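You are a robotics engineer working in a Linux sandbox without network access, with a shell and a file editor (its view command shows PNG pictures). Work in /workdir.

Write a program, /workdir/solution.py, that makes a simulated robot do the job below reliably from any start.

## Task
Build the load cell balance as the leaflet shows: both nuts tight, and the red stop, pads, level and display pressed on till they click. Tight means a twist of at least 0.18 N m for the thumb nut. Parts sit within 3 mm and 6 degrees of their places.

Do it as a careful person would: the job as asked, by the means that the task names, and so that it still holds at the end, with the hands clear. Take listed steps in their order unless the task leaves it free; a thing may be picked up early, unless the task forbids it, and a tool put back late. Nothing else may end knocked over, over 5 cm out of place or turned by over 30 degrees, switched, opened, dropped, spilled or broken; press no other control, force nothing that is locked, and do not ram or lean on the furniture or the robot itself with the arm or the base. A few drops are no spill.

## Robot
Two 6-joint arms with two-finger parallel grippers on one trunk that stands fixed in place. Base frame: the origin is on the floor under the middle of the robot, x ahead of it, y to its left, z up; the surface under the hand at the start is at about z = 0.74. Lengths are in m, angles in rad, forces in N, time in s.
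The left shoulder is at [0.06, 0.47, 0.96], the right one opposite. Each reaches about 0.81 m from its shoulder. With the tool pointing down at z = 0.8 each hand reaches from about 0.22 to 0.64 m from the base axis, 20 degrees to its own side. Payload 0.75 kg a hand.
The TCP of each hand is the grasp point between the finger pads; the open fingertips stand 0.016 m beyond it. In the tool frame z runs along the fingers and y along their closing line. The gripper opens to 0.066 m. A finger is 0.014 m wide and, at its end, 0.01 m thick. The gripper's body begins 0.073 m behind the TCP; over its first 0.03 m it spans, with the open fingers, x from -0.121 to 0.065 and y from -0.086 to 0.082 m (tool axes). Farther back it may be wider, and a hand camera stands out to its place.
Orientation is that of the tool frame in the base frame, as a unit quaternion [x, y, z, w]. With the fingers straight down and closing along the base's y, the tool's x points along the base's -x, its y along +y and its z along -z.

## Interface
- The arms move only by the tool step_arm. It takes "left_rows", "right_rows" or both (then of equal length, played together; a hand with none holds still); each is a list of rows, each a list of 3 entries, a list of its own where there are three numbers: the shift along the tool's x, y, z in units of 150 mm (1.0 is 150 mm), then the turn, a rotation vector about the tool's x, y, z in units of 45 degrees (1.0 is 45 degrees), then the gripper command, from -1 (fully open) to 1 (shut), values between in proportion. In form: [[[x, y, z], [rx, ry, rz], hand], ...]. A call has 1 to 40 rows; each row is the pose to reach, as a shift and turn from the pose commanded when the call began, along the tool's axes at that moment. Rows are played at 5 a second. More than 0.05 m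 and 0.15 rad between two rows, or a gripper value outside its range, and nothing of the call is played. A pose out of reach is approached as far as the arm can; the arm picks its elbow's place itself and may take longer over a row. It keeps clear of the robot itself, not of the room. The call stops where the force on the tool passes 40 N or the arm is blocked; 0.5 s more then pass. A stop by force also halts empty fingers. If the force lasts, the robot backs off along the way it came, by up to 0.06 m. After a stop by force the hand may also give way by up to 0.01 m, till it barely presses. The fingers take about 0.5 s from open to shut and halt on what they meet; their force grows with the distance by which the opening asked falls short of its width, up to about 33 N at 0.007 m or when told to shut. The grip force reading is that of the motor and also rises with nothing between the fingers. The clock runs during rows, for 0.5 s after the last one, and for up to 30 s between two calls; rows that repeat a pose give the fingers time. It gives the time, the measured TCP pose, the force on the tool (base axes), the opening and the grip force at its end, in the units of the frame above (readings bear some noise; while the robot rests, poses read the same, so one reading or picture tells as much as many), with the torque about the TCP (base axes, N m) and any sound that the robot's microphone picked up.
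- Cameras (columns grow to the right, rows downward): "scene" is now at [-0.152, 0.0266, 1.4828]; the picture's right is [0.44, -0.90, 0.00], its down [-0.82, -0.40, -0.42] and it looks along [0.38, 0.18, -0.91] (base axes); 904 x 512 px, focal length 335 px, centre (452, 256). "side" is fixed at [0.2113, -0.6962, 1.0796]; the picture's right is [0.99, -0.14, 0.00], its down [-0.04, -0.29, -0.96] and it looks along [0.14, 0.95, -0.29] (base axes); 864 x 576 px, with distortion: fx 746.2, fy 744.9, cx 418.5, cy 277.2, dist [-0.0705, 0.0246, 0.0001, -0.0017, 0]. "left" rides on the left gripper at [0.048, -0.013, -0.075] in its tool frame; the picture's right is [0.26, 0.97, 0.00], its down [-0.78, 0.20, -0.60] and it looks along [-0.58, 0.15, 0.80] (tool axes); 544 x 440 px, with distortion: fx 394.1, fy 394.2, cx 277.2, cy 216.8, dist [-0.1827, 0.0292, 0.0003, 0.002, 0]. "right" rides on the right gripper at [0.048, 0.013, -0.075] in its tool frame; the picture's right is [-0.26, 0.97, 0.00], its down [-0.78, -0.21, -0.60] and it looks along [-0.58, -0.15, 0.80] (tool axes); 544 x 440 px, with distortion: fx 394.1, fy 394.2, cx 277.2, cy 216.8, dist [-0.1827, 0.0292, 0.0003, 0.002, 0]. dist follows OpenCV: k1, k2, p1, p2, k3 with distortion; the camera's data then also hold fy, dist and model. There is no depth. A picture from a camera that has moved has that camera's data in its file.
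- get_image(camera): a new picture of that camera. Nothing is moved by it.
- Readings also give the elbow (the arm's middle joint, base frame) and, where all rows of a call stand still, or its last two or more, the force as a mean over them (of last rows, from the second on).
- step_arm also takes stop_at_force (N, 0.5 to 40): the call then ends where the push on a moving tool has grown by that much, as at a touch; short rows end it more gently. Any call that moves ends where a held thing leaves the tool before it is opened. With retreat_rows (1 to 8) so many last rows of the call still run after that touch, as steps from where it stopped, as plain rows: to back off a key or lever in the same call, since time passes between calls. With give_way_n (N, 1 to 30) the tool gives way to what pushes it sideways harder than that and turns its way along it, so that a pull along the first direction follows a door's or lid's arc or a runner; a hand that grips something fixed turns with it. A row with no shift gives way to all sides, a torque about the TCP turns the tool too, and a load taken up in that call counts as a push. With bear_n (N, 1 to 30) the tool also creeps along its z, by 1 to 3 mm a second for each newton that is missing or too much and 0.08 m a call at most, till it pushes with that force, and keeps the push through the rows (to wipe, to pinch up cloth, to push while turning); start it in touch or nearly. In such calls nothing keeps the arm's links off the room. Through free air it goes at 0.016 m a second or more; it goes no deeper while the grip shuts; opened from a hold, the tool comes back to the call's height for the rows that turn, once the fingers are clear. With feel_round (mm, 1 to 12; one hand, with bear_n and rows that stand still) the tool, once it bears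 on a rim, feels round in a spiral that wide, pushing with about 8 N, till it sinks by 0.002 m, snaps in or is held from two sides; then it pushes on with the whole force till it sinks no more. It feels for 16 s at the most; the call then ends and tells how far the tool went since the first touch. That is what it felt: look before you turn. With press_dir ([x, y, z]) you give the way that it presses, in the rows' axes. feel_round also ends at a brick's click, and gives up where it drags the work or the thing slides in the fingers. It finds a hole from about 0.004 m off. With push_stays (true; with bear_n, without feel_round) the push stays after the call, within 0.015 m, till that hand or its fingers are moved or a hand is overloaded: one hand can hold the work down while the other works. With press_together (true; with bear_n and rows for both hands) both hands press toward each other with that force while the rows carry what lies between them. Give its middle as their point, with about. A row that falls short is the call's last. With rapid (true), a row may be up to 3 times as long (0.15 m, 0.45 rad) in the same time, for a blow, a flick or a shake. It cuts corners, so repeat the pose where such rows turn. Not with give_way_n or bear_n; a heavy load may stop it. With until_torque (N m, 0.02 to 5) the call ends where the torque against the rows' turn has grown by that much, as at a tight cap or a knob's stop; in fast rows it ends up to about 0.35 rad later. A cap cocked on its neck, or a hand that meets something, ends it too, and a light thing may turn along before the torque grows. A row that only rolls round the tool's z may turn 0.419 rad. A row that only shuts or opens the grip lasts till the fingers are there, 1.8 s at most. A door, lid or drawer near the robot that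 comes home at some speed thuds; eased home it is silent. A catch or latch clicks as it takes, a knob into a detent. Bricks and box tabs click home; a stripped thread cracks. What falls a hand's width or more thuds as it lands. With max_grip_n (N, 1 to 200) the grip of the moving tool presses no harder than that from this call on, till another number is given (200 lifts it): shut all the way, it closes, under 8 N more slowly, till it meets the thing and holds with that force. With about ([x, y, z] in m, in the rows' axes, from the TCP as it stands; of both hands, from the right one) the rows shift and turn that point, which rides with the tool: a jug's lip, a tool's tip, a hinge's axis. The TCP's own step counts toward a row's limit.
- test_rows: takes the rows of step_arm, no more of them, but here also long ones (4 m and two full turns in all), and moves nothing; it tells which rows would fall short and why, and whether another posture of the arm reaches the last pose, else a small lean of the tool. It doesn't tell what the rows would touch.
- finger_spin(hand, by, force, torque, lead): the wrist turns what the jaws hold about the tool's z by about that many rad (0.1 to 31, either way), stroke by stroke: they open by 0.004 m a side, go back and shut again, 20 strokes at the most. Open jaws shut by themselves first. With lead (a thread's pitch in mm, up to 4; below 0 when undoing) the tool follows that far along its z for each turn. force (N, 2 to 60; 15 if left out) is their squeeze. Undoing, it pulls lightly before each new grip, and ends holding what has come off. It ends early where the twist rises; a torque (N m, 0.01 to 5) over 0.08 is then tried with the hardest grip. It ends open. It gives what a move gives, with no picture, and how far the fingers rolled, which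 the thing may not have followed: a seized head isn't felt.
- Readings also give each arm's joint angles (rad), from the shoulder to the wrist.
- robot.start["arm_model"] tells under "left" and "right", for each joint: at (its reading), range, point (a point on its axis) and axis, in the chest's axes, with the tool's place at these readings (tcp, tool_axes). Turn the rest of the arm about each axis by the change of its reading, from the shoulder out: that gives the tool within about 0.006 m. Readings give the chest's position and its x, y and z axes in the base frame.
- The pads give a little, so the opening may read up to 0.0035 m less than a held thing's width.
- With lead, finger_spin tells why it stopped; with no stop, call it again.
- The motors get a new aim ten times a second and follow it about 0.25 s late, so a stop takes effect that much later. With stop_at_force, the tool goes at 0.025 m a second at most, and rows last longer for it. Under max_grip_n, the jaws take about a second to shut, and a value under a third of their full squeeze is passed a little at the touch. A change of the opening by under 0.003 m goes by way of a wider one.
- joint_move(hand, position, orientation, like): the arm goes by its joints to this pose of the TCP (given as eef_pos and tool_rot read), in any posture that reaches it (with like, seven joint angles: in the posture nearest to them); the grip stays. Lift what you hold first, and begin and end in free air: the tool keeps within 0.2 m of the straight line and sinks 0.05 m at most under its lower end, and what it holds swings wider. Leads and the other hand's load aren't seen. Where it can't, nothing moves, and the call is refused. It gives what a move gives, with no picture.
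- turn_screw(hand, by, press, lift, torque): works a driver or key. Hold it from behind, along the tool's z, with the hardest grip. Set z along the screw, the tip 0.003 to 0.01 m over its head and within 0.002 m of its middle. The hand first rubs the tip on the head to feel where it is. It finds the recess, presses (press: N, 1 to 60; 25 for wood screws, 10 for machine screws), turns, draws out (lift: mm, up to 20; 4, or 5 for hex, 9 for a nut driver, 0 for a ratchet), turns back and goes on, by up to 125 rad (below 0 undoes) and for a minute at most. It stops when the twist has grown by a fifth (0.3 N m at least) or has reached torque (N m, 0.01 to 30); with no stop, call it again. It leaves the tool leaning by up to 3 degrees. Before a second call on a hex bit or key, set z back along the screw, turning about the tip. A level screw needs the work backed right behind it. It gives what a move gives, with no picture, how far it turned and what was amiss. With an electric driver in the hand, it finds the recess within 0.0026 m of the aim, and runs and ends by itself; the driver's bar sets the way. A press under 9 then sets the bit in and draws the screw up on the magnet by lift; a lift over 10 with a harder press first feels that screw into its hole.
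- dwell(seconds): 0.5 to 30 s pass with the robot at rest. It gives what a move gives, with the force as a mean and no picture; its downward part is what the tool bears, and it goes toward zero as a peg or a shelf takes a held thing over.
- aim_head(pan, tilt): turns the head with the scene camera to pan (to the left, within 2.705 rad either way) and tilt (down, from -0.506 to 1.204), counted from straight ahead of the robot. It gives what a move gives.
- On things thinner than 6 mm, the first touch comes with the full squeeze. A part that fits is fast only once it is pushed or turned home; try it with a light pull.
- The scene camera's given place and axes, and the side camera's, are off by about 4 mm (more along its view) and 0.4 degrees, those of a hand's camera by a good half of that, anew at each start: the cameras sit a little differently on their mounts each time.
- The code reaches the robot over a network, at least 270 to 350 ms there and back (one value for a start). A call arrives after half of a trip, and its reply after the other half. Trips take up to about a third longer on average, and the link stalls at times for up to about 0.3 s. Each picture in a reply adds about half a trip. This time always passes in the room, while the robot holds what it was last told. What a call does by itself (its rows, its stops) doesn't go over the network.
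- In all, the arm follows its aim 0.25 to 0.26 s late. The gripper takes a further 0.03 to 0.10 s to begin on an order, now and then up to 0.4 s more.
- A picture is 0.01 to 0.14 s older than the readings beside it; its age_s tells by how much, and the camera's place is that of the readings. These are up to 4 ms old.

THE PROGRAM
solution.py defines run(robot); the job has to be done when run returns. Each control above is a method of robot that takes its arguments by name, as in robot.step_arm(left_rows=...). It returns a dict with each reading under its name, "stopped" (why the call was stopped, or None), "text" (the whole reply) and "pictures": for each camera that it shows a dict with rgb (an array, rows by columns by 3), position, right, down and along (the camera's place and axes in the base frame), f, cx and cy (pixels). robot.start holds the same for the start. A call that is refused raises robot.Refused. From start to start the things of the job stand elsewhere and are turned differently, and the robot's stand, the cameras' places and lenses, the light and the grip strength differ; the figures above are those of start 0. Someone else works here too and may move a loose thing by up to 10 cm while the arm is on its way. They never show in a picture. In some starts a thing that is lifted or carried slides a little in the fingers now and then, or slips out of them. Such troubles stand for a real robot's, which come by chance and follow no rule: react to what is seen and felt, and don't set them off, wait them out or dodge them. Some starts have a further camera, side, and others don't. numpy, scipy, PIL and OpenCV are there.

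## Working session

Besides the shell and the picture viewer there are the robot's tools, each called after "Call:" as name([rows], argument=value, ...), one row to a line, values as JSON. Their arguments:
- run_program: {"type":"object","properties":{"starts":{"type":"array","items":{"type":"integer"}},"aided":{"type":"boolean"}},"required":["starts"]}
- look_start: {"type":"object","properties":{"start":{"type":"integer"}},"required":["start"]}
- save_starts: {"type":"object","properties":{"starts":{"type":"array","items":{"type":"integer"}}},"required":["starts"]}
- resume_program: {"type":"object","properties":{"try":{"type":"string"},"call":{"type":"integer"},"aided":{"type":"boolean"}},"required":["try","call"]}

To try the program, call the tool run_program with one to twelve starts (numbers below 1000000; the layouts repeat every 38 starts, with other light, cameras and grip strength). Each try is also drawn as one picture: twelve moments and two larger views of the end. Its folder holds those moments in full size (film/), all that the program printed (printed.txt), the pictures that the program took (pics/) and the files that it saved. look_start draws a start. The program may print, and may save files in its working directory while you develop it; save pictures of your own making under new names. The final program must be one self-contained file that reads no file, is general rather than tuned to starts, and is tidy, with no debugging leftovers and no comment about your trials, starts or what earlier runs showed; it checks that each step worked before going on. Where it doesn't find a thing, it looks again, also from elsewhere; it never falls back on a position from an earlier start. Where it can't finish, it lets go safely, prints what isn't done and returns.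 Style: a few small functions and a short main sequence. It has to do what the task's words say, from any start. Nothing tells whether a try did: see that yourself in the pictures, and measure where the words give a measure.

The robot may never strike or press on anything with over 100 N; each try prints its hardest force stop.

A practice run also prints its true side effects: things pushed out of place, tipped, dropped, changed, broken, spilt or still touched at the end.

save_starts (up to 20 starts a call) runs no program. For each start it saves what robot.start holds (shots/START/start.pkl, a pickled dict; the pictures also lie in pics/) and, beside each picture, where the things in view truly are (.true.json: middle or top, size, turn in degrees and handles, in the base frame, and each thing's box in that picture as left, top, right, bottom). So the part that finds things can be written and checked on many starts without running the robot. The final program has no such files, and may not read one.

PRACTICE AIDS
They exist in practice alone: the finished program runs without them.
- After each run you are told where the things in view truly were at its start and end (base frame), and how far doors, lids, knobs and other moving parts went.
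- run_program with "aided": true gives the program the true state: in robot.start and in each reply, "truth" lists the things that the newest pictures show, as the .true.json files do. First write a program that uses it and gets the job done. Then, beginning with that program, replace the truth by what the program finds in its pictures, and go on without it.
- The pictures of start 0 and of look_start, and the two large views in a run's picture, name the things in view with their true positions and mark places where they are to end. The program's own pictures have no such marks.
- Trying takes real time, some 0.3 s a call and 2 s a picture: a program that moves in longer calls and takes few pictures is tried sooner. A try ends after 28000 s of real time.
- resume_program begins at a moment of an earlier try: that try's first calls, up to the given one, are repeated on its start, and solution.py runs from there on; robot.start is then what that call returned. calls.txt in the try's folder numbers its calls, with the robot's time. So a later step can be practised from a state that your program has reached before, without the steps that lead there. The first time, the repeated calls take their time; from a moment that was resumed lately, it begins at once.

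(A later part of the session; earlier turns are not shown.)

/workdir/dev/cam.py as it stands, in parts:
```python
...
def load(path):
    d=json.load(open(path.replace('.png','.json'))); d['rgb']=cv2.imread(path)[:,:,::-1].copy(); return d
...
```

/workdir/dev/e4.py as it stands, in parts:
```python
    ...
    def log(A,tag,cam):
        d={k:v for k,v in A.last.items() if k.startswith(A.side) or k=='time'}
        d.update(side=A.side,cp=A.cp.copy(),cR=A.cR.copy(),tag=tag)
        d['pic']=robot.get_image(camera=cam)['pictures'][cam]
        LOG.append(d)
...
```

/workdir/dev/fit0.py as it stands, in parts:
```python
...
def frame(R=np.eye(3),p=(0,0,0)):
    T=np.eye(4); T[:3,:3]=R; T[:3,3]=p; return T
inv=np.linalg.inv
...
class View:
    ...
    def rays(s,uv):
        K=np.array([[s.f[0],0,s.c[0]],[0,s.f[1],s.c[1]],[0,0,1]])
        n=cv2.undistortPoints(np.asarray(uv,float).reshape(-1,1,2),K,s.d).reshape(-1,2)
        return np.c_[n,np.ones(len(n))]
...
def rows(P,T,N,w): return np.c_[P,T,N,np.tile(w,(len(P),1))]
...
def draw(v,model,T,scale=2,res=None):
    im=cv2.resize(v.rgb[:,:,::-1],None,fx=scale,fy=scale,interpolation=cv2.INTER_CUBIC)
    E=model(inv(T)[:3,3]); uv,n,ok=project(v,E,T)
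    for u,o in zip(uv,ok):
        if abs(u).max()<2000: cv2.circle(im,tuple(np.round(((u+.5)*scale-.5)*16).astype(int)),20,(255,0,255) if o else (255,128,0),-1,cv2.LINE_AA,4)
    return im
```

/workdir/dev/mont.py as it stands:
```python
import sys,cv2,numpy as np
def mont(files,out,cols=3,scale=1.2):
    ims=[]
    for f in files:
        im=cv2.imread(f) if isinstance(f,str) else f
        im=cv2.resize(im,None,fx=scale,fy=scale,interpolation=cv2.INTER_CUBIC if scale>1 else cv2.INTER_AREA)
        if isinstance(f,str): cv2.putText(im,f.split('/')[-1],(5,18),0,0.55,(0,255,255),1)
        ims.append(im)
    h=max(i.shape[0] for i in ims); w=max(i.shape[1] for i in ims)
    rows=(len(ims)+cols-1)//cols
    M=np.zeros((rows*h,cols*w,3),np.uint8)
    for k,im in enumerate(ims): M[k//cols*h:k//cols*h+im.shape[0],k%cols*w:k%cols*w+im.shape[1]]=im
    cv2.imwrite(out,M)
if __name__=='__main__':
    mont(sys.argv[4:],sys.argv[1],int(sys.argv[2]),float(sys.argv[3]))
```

View /tmp/a.png

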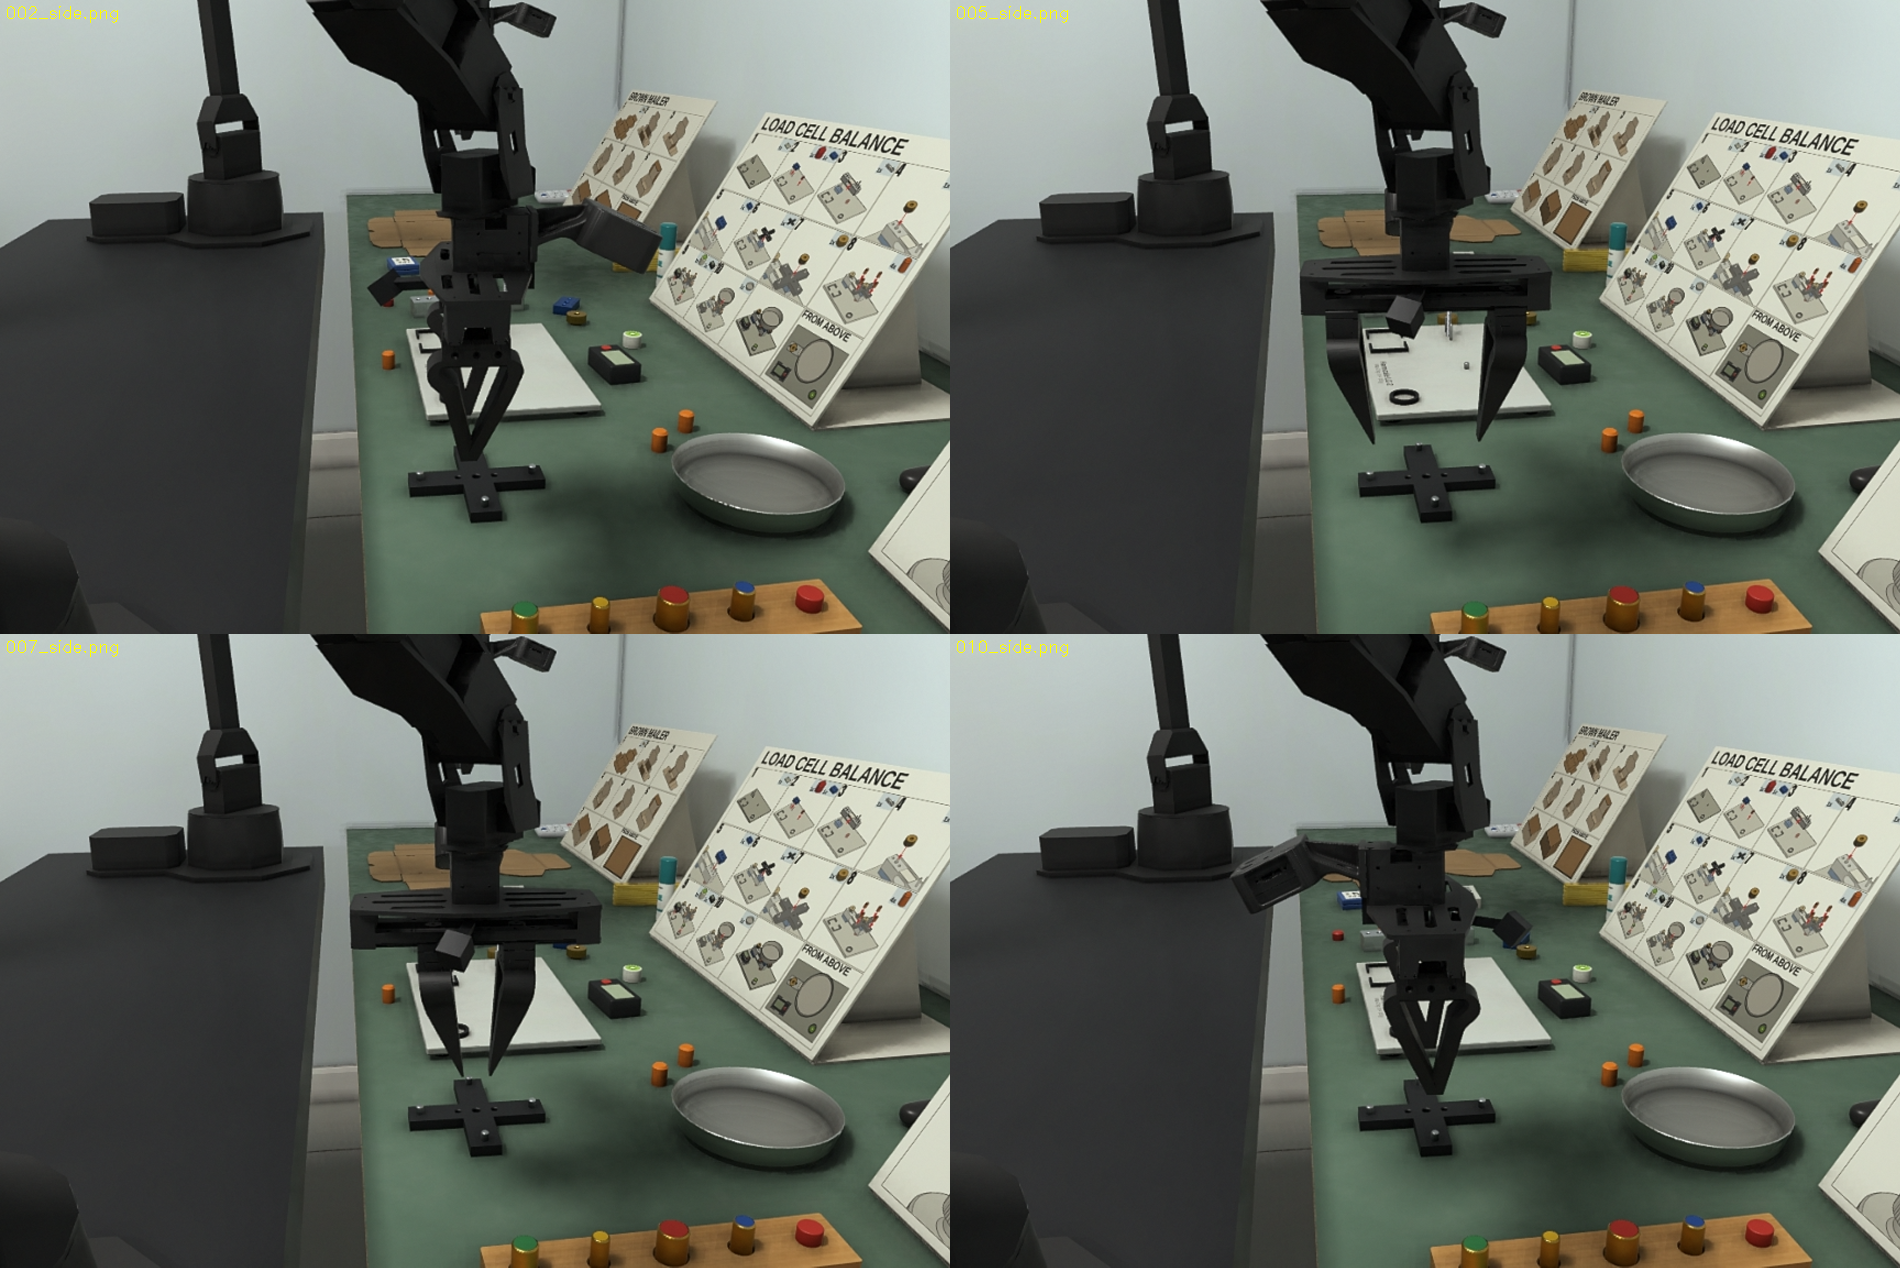

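View /tmp/b.png

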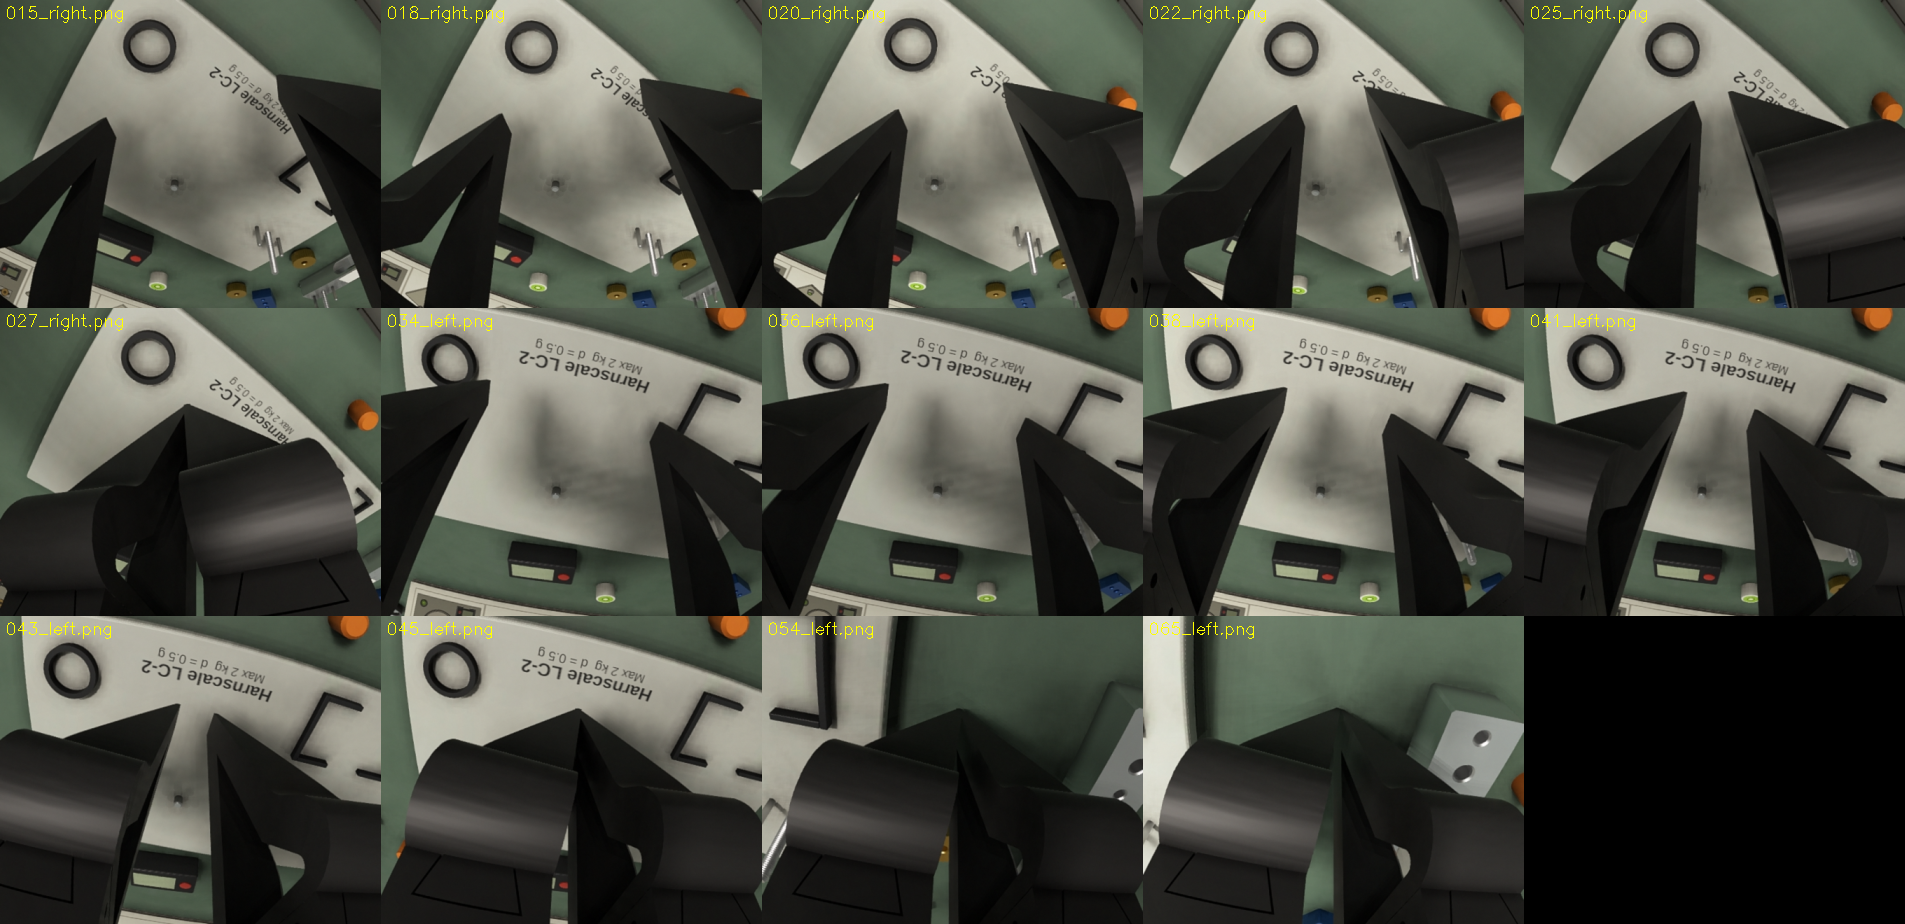

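```bash
cd /workdir; cat > dev/ba_fing.py <<'E'
import sys,pickle; sys.path.insert(0,'/workdir/dev')
from fit0 import *
from mont import mont
F=dict(x0=6.,x1=-6.,z=16.,t=2.,sa=35.,sb=35.,st=30.,y0=0.)
def finger_model(F,gap):
    g={k:v/1000 for k,v in F.items()}; E=[]
    for s in (1,-1):
        y=s*(gap/2+g['y0']); 
        def line(a,b,n,out):
            a,b=np.array(a),np.array(b); P=a+np.linspace(.1,.9,n)[:,None]*(b-a)
            return rows(P,np.tile((b-a)/np.linalg.norm(b-a),(n,1)),np.tile(out,(n,1)),DARK)
        z=g['z']
        E.append(line((g['x1'],y,z),(g['x0'],y,z),8,(0,-s,0.3)))
        E.append(line((g['x1'],y,z),(g['x1']-F['sb']/100*.05,y,z-.05),20,(0,-s,0)))
        E.append(line((g['x0'],y+s*g['t'],z),(g['x0']+F['sa']/100*.03,y+s*(g['t']+F['st']/100*.03),z-.03),16,(1,0,1)))
    E=np.vstack(E); return lambda eye:E
def mountof(d,s,pic):
    return inv(frame(Rot.from_quat(d[s+'_tool_rot']).as_matrix(),d[s+'_eef_pos']))@View(pic).T
if __name__=='__main__':
    S=[]
    LOG=pickle.load(open('runs/007_start0/log.pkl','rb'))[0]
    for i in range(38):
        d=pickle.load(open(f'shots/{i}/start.pkl','rb'))
        for s in('left','right'): S.append((s,d[s+'_finger_gap'],View(d['pictures'][s]),mountof(d,s,d['pictures'][s])))
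    for s in('left','right'):
        M=[e[3] for e in S if e[0]==s]; print(s,np.mean(M,0),np.std(M,0))
    v=S[0][2]; M=np.mean([e[3] for e in S if e[0]=='left'],0)
    def onplane(u,y): r=v.rays([u])[0]@M[:3,:3].T; return (M[:3,3]+r*(y-M[1,3])/r[1])*1000
    for u,y in [((397,163),.033),((384,191),.033),((425,435),.033),((155,103),-.033),((152,138),-.033),((3,435),-.033)]: print(onplane(u,y))
    mont([draw(e[2],finger_model(F,e[1]),inv(e[3])) for e in S[:6]],'/tmp/a.png',3,0.55)
E
python3 dev/ba_fing.py
```

```text
left [[ 0.2562 -0.7759 -0.5765  0.0476]
 [ 0.9666  0.2054  0.1531 -0.0127]
 [-0.0004 -0.5965  0.8026 -0.0744]
 [ 0.      0.      0.      1.    ]] [[0.0012 0.0007 0.0008 0.0003]
 [0.0003 0.0011 0.0011 0.0002]
 [0.001  0.0009 0.0006 0.0002]
 [0.     0.     0.     0.    ]]
right [[-0.2562 -0.7757 -0.5767  0.0476]
 [ 0.9666 -0.2055 -0.153   0.0126]
 [ 0.0002 -0.5967  0.8025 -0.0756]
 [ 0.      0.      0.      1.    ]] [[0.0013 0.0007 0.001  0.0004]
 [0.0003 0.0011 0.0012 0.0004]
 [0.0009 0.0009 0.0007 0.0002]
 [0.     0.     0.     0.    ]]
[ 5.6901 33.     21.0409]
[-3.7    33.     20.6523]
[-16.2567  33.     -44.5246]
[  8.1978 -33.      16.2866]
[ -1.8481 -33.      17.0371]
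[ -2.8871 -33.     -58.9567]
```

View /tmp/a.png

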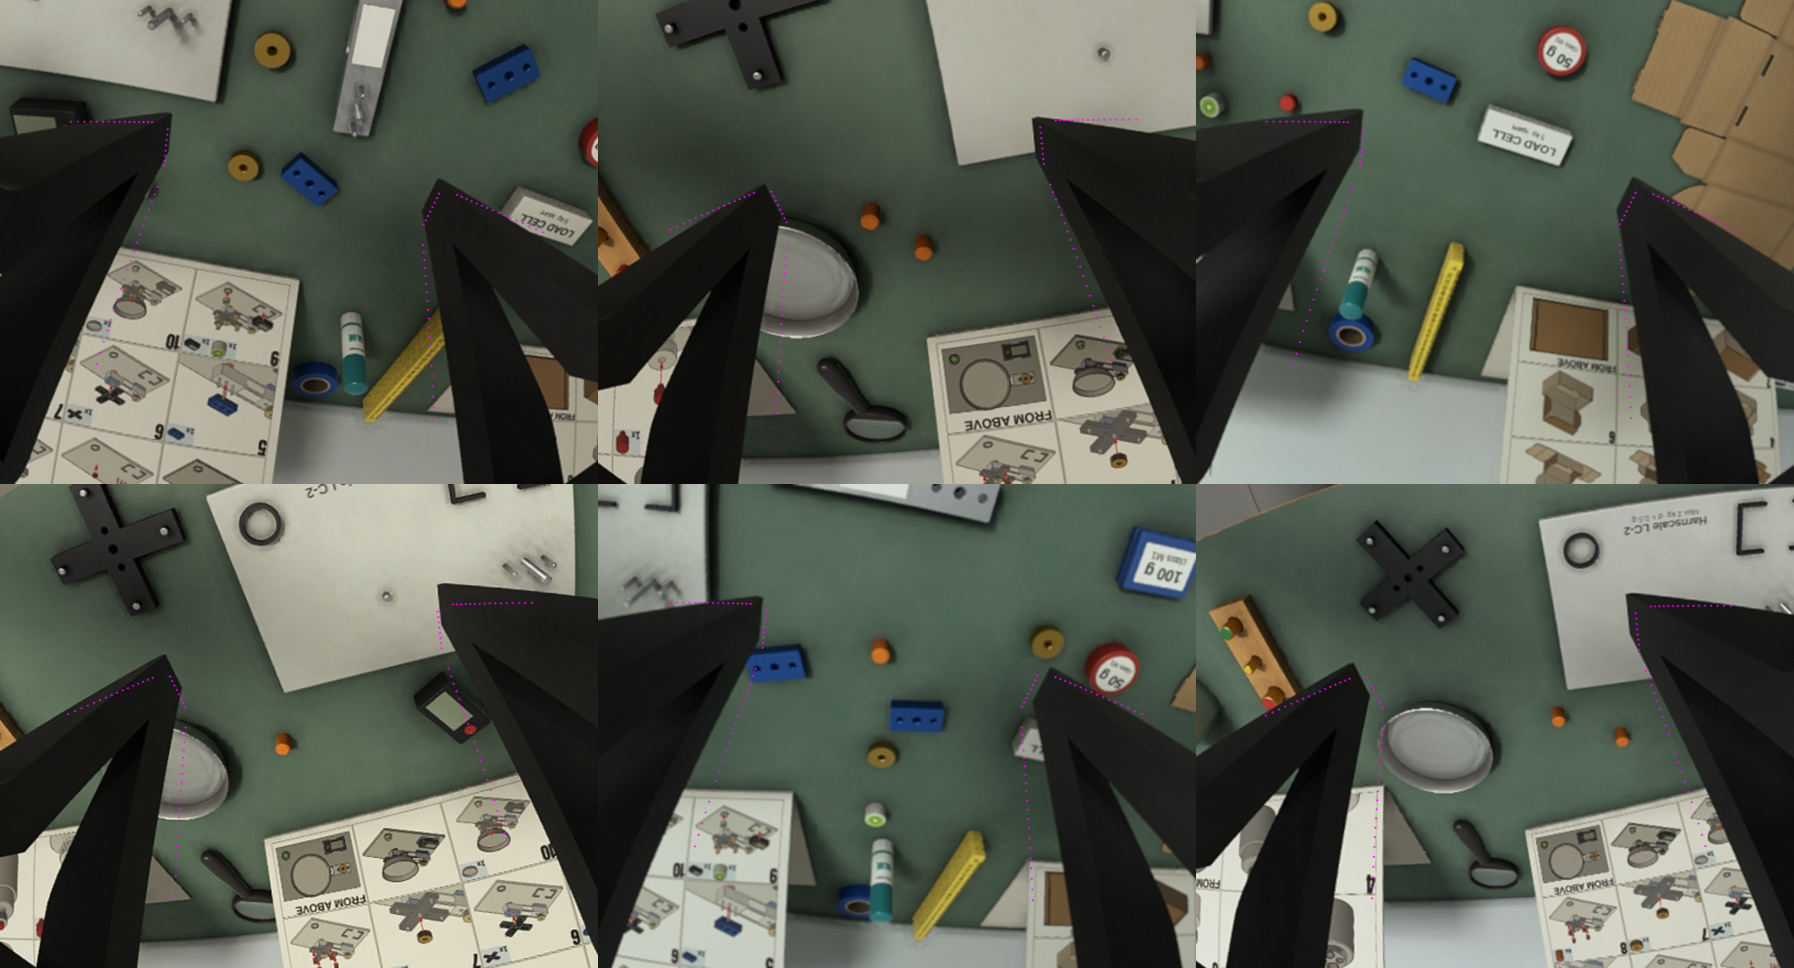

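```bash
cd /workdir; ls; ls dev runs; cat dev/fit0.py; cat dev/lib0.py
```

```text
dev
pics
runs
shots
solution.py
start0
stats.py
dev:
an1.py
an2.py
ba14.pkl
ba_base.py
ba_fing.py
cam.py
e1.py
e2.py
e3.py
e4.py
fit0.py
kin0.py
lib0.py
mont.py
truth.py

runs:
003_start6
004_start6
005_start0
006_start14
007_start0
import numpy as np, cv2
from scipy.spatial.transform import Rotation as Rot
np.set_printoptions(precision=4,suppress=True,linewidth=220)
def rotm(v): return cv2.Rodrigues(np.asarray(v,float))[0]
def rotv(R): return Rot.from_matrix(R).as_rotvec()
def frame(R=np.eye(3),p=(0,0,0)):
    T=np.eye(4); T[:3,:3]=R; T[:3,3]=p; return T
inv=np.linalg.inv
def nudge(x): return frame(rotm(x[3:]),x[:3])
def twist(T): return np.r_[T[:3,3],rotv(T[:3,:3])]
def apply(T,P): return np.asarray(P)@T[:3,:3].T+T[:3,3]
class View:
    def __init__(s,pic):
        s.rgb=pic['rgb']; s.img=cv2.GaussianBlur(s.rgb.astype(np.float32),(0,0),0.7)
        s.f=np.array([pic['f'],pic.get('fy',pic['f'])]); s.c=np.array([pic['cx'],pic['cy']]); s.d=np.array(pic.get('dist',np.zeros(5)),float)
        s.T=frame(Rot.from_matrix(np.array([pic['right'],pic['down'],pic['along']]).T).as_matrix(),pic['position'])
        s.free=np.ones(s.rgb.shape[:2],np.uint8)
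    def pix(s,X):
        z=np.maximum(X[...,2],1e-3); x,y=X[...,0]/z,X[...,1]/z; r=np.minimum(x*x+y*y,2.0); k1,k2,p1,p2,k3=s.d
        g=1+r*(k1+r*(k2+r*k3))
        return np.stack([x*g+2*p1*x*y+p2*(r+2*x*x),y*g+p1*(r+2*y*y)+2*p2*x*y],-1)*s.f+s.c
    def rays(s,uv):
        K=np.array([[s.f[0],0,s.c[0]],[0,s.f[1],s.c[1]],[0,0,1]])
        n=cv2.undistortPoints(np.asarray(uv,float).reshape(-1,1,2),K,s.d).reshape(-1,2)
        return np.c_[n,np.ones(len(n))]
def sample(img,uv,border=cv2.BORDER_REPLICATE,interp=cv2.INTER_LINEAR):
    uv=uv.astype(np.float32); return cv2.remap(img,uv[...,0],uv[...,1],interp,borderMode=border)
def darkmask(v):
    g=v.img.max(2)<52
    g=cv2.morphologyEx(g.astype(np.uint8),cv2.MORPH_OPEN,np.ones((13,13),np.uint8))
    n,lab=cv2.connectedComponents(g); ids=[i for i in set(lab[-1,:])|set(lab[200:,0])|set(lab[200:,-1]) if i]
    v.free=1-cv2.dilate(np.isin(lab,ids).astype(np.uint8),np.ones((13,13),np.uint8))
# edges: rows of point(3) tangent(3) outward(3) colour weights(3)
def seg(a,b,step,trim=0.0008):
    a,b=np.array(a,float),np.array(b,float); L=np.linalg.norm(b-a); t=(b-a)/L
    n=step if isinstance(step,int) else max(2,int(L/step))
    return a+np.linspace(trim,L-trim,n)[:,None]*t, np.tile([t[1],-t[0]],(n,1))
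def poly(pts,step):
    S=[seg(pts[i],pts[(i+1)%len(pts)],step[i] if isinstance(step,list) else step) for i in range(len(pts))]
    return np.vstack([s[0] for s in S]),np.vstack([s[1] for s in S])
def circ(c,r,n,sign=1):
    a=np.arange(n)*2*np.pi/n; u=np.c_[np.cos(a),np.sin(a)]; return np.array(c)+r*u,u*sign
def rect(w,h,c=(0,0)): return np.array([(-w,-h),(w,-h),(w,h),(-w,h)])/2+c
def rows(P,T,N,w): return np.c_[P,T,N,np.tile(w,(len(P),1))]
def flat(out,z,w):
    p,n=out; z=np.broadcast_to(z,len(p)); o=np.zeros(len(p))
    return rows(np.c_[p,z],np.c_[-n[:,1],n[:,0],o],np.c_[n,o],w)
def facing(out,eye): return ((eye[:2]-out[0])*out[1]).sum(1)>0
def prism(out,z0,z1,eye,w): return flat(out,np.where(facing(out,eye),z0,z1),w)
def flanks(c,r,z0,z1,eye,w,n=5):
    d=eye[:2]-c; a=np.arctan2(d[1],d[0]); b=np.arccos(min(1,r/np.linalg.norm(d))); E=[]
    for t in (a-b,a+b):
        u=np.array([np.cos(t),np.sin(t),0]); P=np.c_[np.tile(c+r*u[:2],(n,1)),np.linspace(z0,z1,n+2)[1:-1]]
        E.append(rows(P,np.tile([0,0,1],(n,1)),np.tile(u,(n,1)),w))
    return np.vstack(E)
def cyl(c,r,z0,z1,eye,w,n=24,m=5): c=np.array(c,float); return np.vstack([prism(circ(c,r,n),z0,z1,eye,w),flanks(c,r,z0,z1,eye,w,m)])
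BRIGHT=np.array([.5,.2,.3]); DARK=-np.ones(3)/3
def project(v,E,T):
    X=apply(T,E[:,:3]); uv=v.pix(X)
    t=v.pix(X+1e-4*E[:,3:6]@T[:3,:3].T)-uv; o=v.pix(X+1e-4*E[:,6:9]@T[:3,:3].T)-uv
    n=np.c_[t[:,1],-t[:,0]]; n/=np.linalg.norm(n,axis=1)[:,None]+1e-12; n*=np.where((n*o).sum(1)<0,-1,1)[:,None]
    ok=(X[:,2]>0.02)&(sample(v.free,uv[None],cv2.BORDER_CONSTANT,cv2.INTER_NEAREST)[0]>0)&(uv>2).all(1)&(uv<np.array(v.rgb.shape[1::-1])-3).all(1)
    return uv,n,ok
def search(v,E,uv,n,reach):
    s=np.arange(-reach-2,reach+2.1,0.5); pts=uv[:,None]+s[None,:,None]*n[:,None]
    rgb=sample(v.img,pts); f=(rgb*E[:,None,9:12]).sum(2)
    g=(f[:,:-4]-f[:,4:]); s=s[2:-2]
    lum=rgb.mean(2); lum=(lum[:,:-4]+lum[:,4:])/2+25
    free=sample(v.free,pts,cv2.BORDER_CONSTANT,cv2.INTER_NEAREST)[:,2:-2]>0
    peak=(g[:,1:-1]>=g[:,:-2])&(g[:,1:-1]>g[:,2:])&free[:,1:-1]
    sc=np.where(peak,np.minimum(g/lum,0.5)[:,1:-1]*np.exp(-0.5*(s[1:-1]/reach)**2),0)
    k=sc.argmax(1)+1; i=np.arange(len(k)); a,b,c=g[i,k-1],g[i,k],g[i,k+1]
    off=s[k]+0.25*(a-c)/np.minimum(a-2*b+c,-1e-6)
    return off,np.where(sc.max(1)>0,(g/lum)[i,k],0)
def jac(v,P,n,T):
    u0=v.pix(apply(T,P)); return np.stack([((v.pix(apply(T@nudge(e*1e-5),P))-u0)*n).sum(1)/1e-5 for e in np.eye(6)],1)
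def fit(v,model,T,T0,info,reaches=(16,10,6,3,2),weak=0.05):
    for reach in reaches:
        E=model(inv(T)[:3,3]); uv,n,ok=project(v,E,T)
        if ok.sum()<8: return T,0,None
        idx=np.where(ok)[0]
        E,uv,n=E[ok],uv[ok],n[ok]; off,st=search(v,E,uv,n,reach); tgt=uv+off[:,None]*n
        w0=np.clip((st-weak)/0.1,0,1); J=jac(v,E[:,:3],n,T)
        for k in range(5):
            r=((tgt-v.pix(apply(T,E[:,:3])))*n).sum(1); c=max(0.5,reach*0.6**(k+1)); w=w0/(1+(r/c)**2)**2
            H=(J.T*w)@J/max(c,1)**2; b=(J.T*w)@r/max(c,1)**2
            T=T@nudge(np.linalg.solve(H+info,b-info@twist(inv(T0)@T)))
    r=((tgt-v.pix(apply(T,E[:,:3])))*n).sum(1)
    return T,np.mean((abs(r)<1)&(w0>0.2)),dict(idx=idx,tgt=tgt,n=n,r=r,w=w0,H=H)
def coarse(v,model,T,span=56,turns=(-.08,-.04,0,.04,.08),top=3):
    """shift and turn in the picture"""
    sm=cv2.GaussianBlur(np.log(v.img+20),(0,0),3.0); gx=cv2.Sobel(sm,-1,1,0)/8; gy=cv2.Sobel(sm,-1,0,1)/8
    G=np.dstack([gx,gy])*v.free[:,:,None]; pad=span+200; G=np.pad(G,((pad,pad),(pad,pad),(0,0)))
    sh=np.arange(-span,span+1,4); out=[]
    for a in turns:
        Ta=nudge(np.r_[0,0,0,0,0,a])@T; E=model(inv(Ta)[:3,3]); uv,n,_=project(v,E,Ta)
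        ok=(uv>-span).all(1)&(uv<np.array(v.rgb.shape[1::-1])+span).all(1)
        S=np.zeros((len(sh),len(sh)))
        for u,m,w in zip(np.round(uv[ok]).astype(int)+pad,n[ok],E[ok,9:12]):
            S+=np.clip(G[u[1]-span:u[1]+span+1:4,u[0]-span:u[0]+span+1:4]@-np.r_[m[0]*w,m[1]*w],-0.02,0.07)
        j,i=np.unravel_index(S.argmax(),S.shape)
        out.append((S.max(),nudge(np.r_[0,0,0,-sh[j]/v.f[1],sh[i]/v.f[0],0]*1.05)@Ta))
    return [t for s,t in sorted(out,key=lambda o:-o[0])[:top]]
def draw(v,model,T,scale=2,res=None):
    im=cv2.resize(v.rgb[:,:,::-1],None,fx=scale,fy=scale,interpolation=cv2.INTER_CUBIC)
    E=model(inv(T)[:3,3]); uv,n,ok=project(v,E,T)
    for u,o in zip(uv,ok):
        if abs(u).max()<2000: cv2.circle(im,tuple(np.round(((u+.5)*scale-.5)*16).astype(int)),20,(255,0,255) if o else (255,128,0),-1,cv2.LINE_AA,4)
    return im
import numpy as np, time, pickle, os, sys
from scipy.spatial.transform import Rotation as Rot
DOWN = np.array([[-1,0,0],[0,1,0],[0,0,-1.]])
def rz(a): return Rot.from_rotvec([0,0,a]).as_matrix()
def ry(a): return Rot.from_rotvec([0,a,0]).as_matrix()
def rx(a): return Rot.from_rotvec([a,0,0]).as_matrix()
np.set_printoptions(precision=4,suppress=True,linewidth=200)
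class Arm:
    def __init__(s, robot, side):
        s.r, s.side = robot, side
        s.read(robot.start); s.cp, s.cR = s.p.copy(), s.R.copy(); s.grip=-1
    def read(s, d):
        s.last=d
        s.p=np.array(d[s.side+'_eef_pos']); s.R=Rot.from_quat(d[s.side+'_tool_rot']).as_matrix()
        s.f=np.array(d[s.side+'_contact_force']); s.gap=d[s.side+'_finger_gap']
    def go(s, p, R=None, grip=None, step=0.04, hold=1, **kw):
        p=np.array(p,float); R=s.cR if R is None else R
        if grip is not None: s.grip=grip
        d=s.cR.T@(p-s.cp); w=Rot.from_matrix(s.cR.T@R).as_rotvec()
        n=int(max(1,np.ceil(np.linalg.norm(d)/step),np.ceil(np.linalg.norm(w)/0.14)))
        rows=[[list(d*min(1,i/n)/0.15),list(w*min(1,i/n)/(np.pi/4)),s.grip] for i in range(1,n+1+hold)]
        r=s.r.step_arm(**{s.side+'_rows':rows},**kw)
        s.read(r); s.cp,s.cR=p,R
        if 0: print(s.side,'go',p,'err',(s.p-p)*1000,'rot',np.degrees(Rot.from_matrix(s.R@R.T).as_rotvec()),'f',s.f,r['stopped'],list(r.get('pictures',{})))
        return r
```

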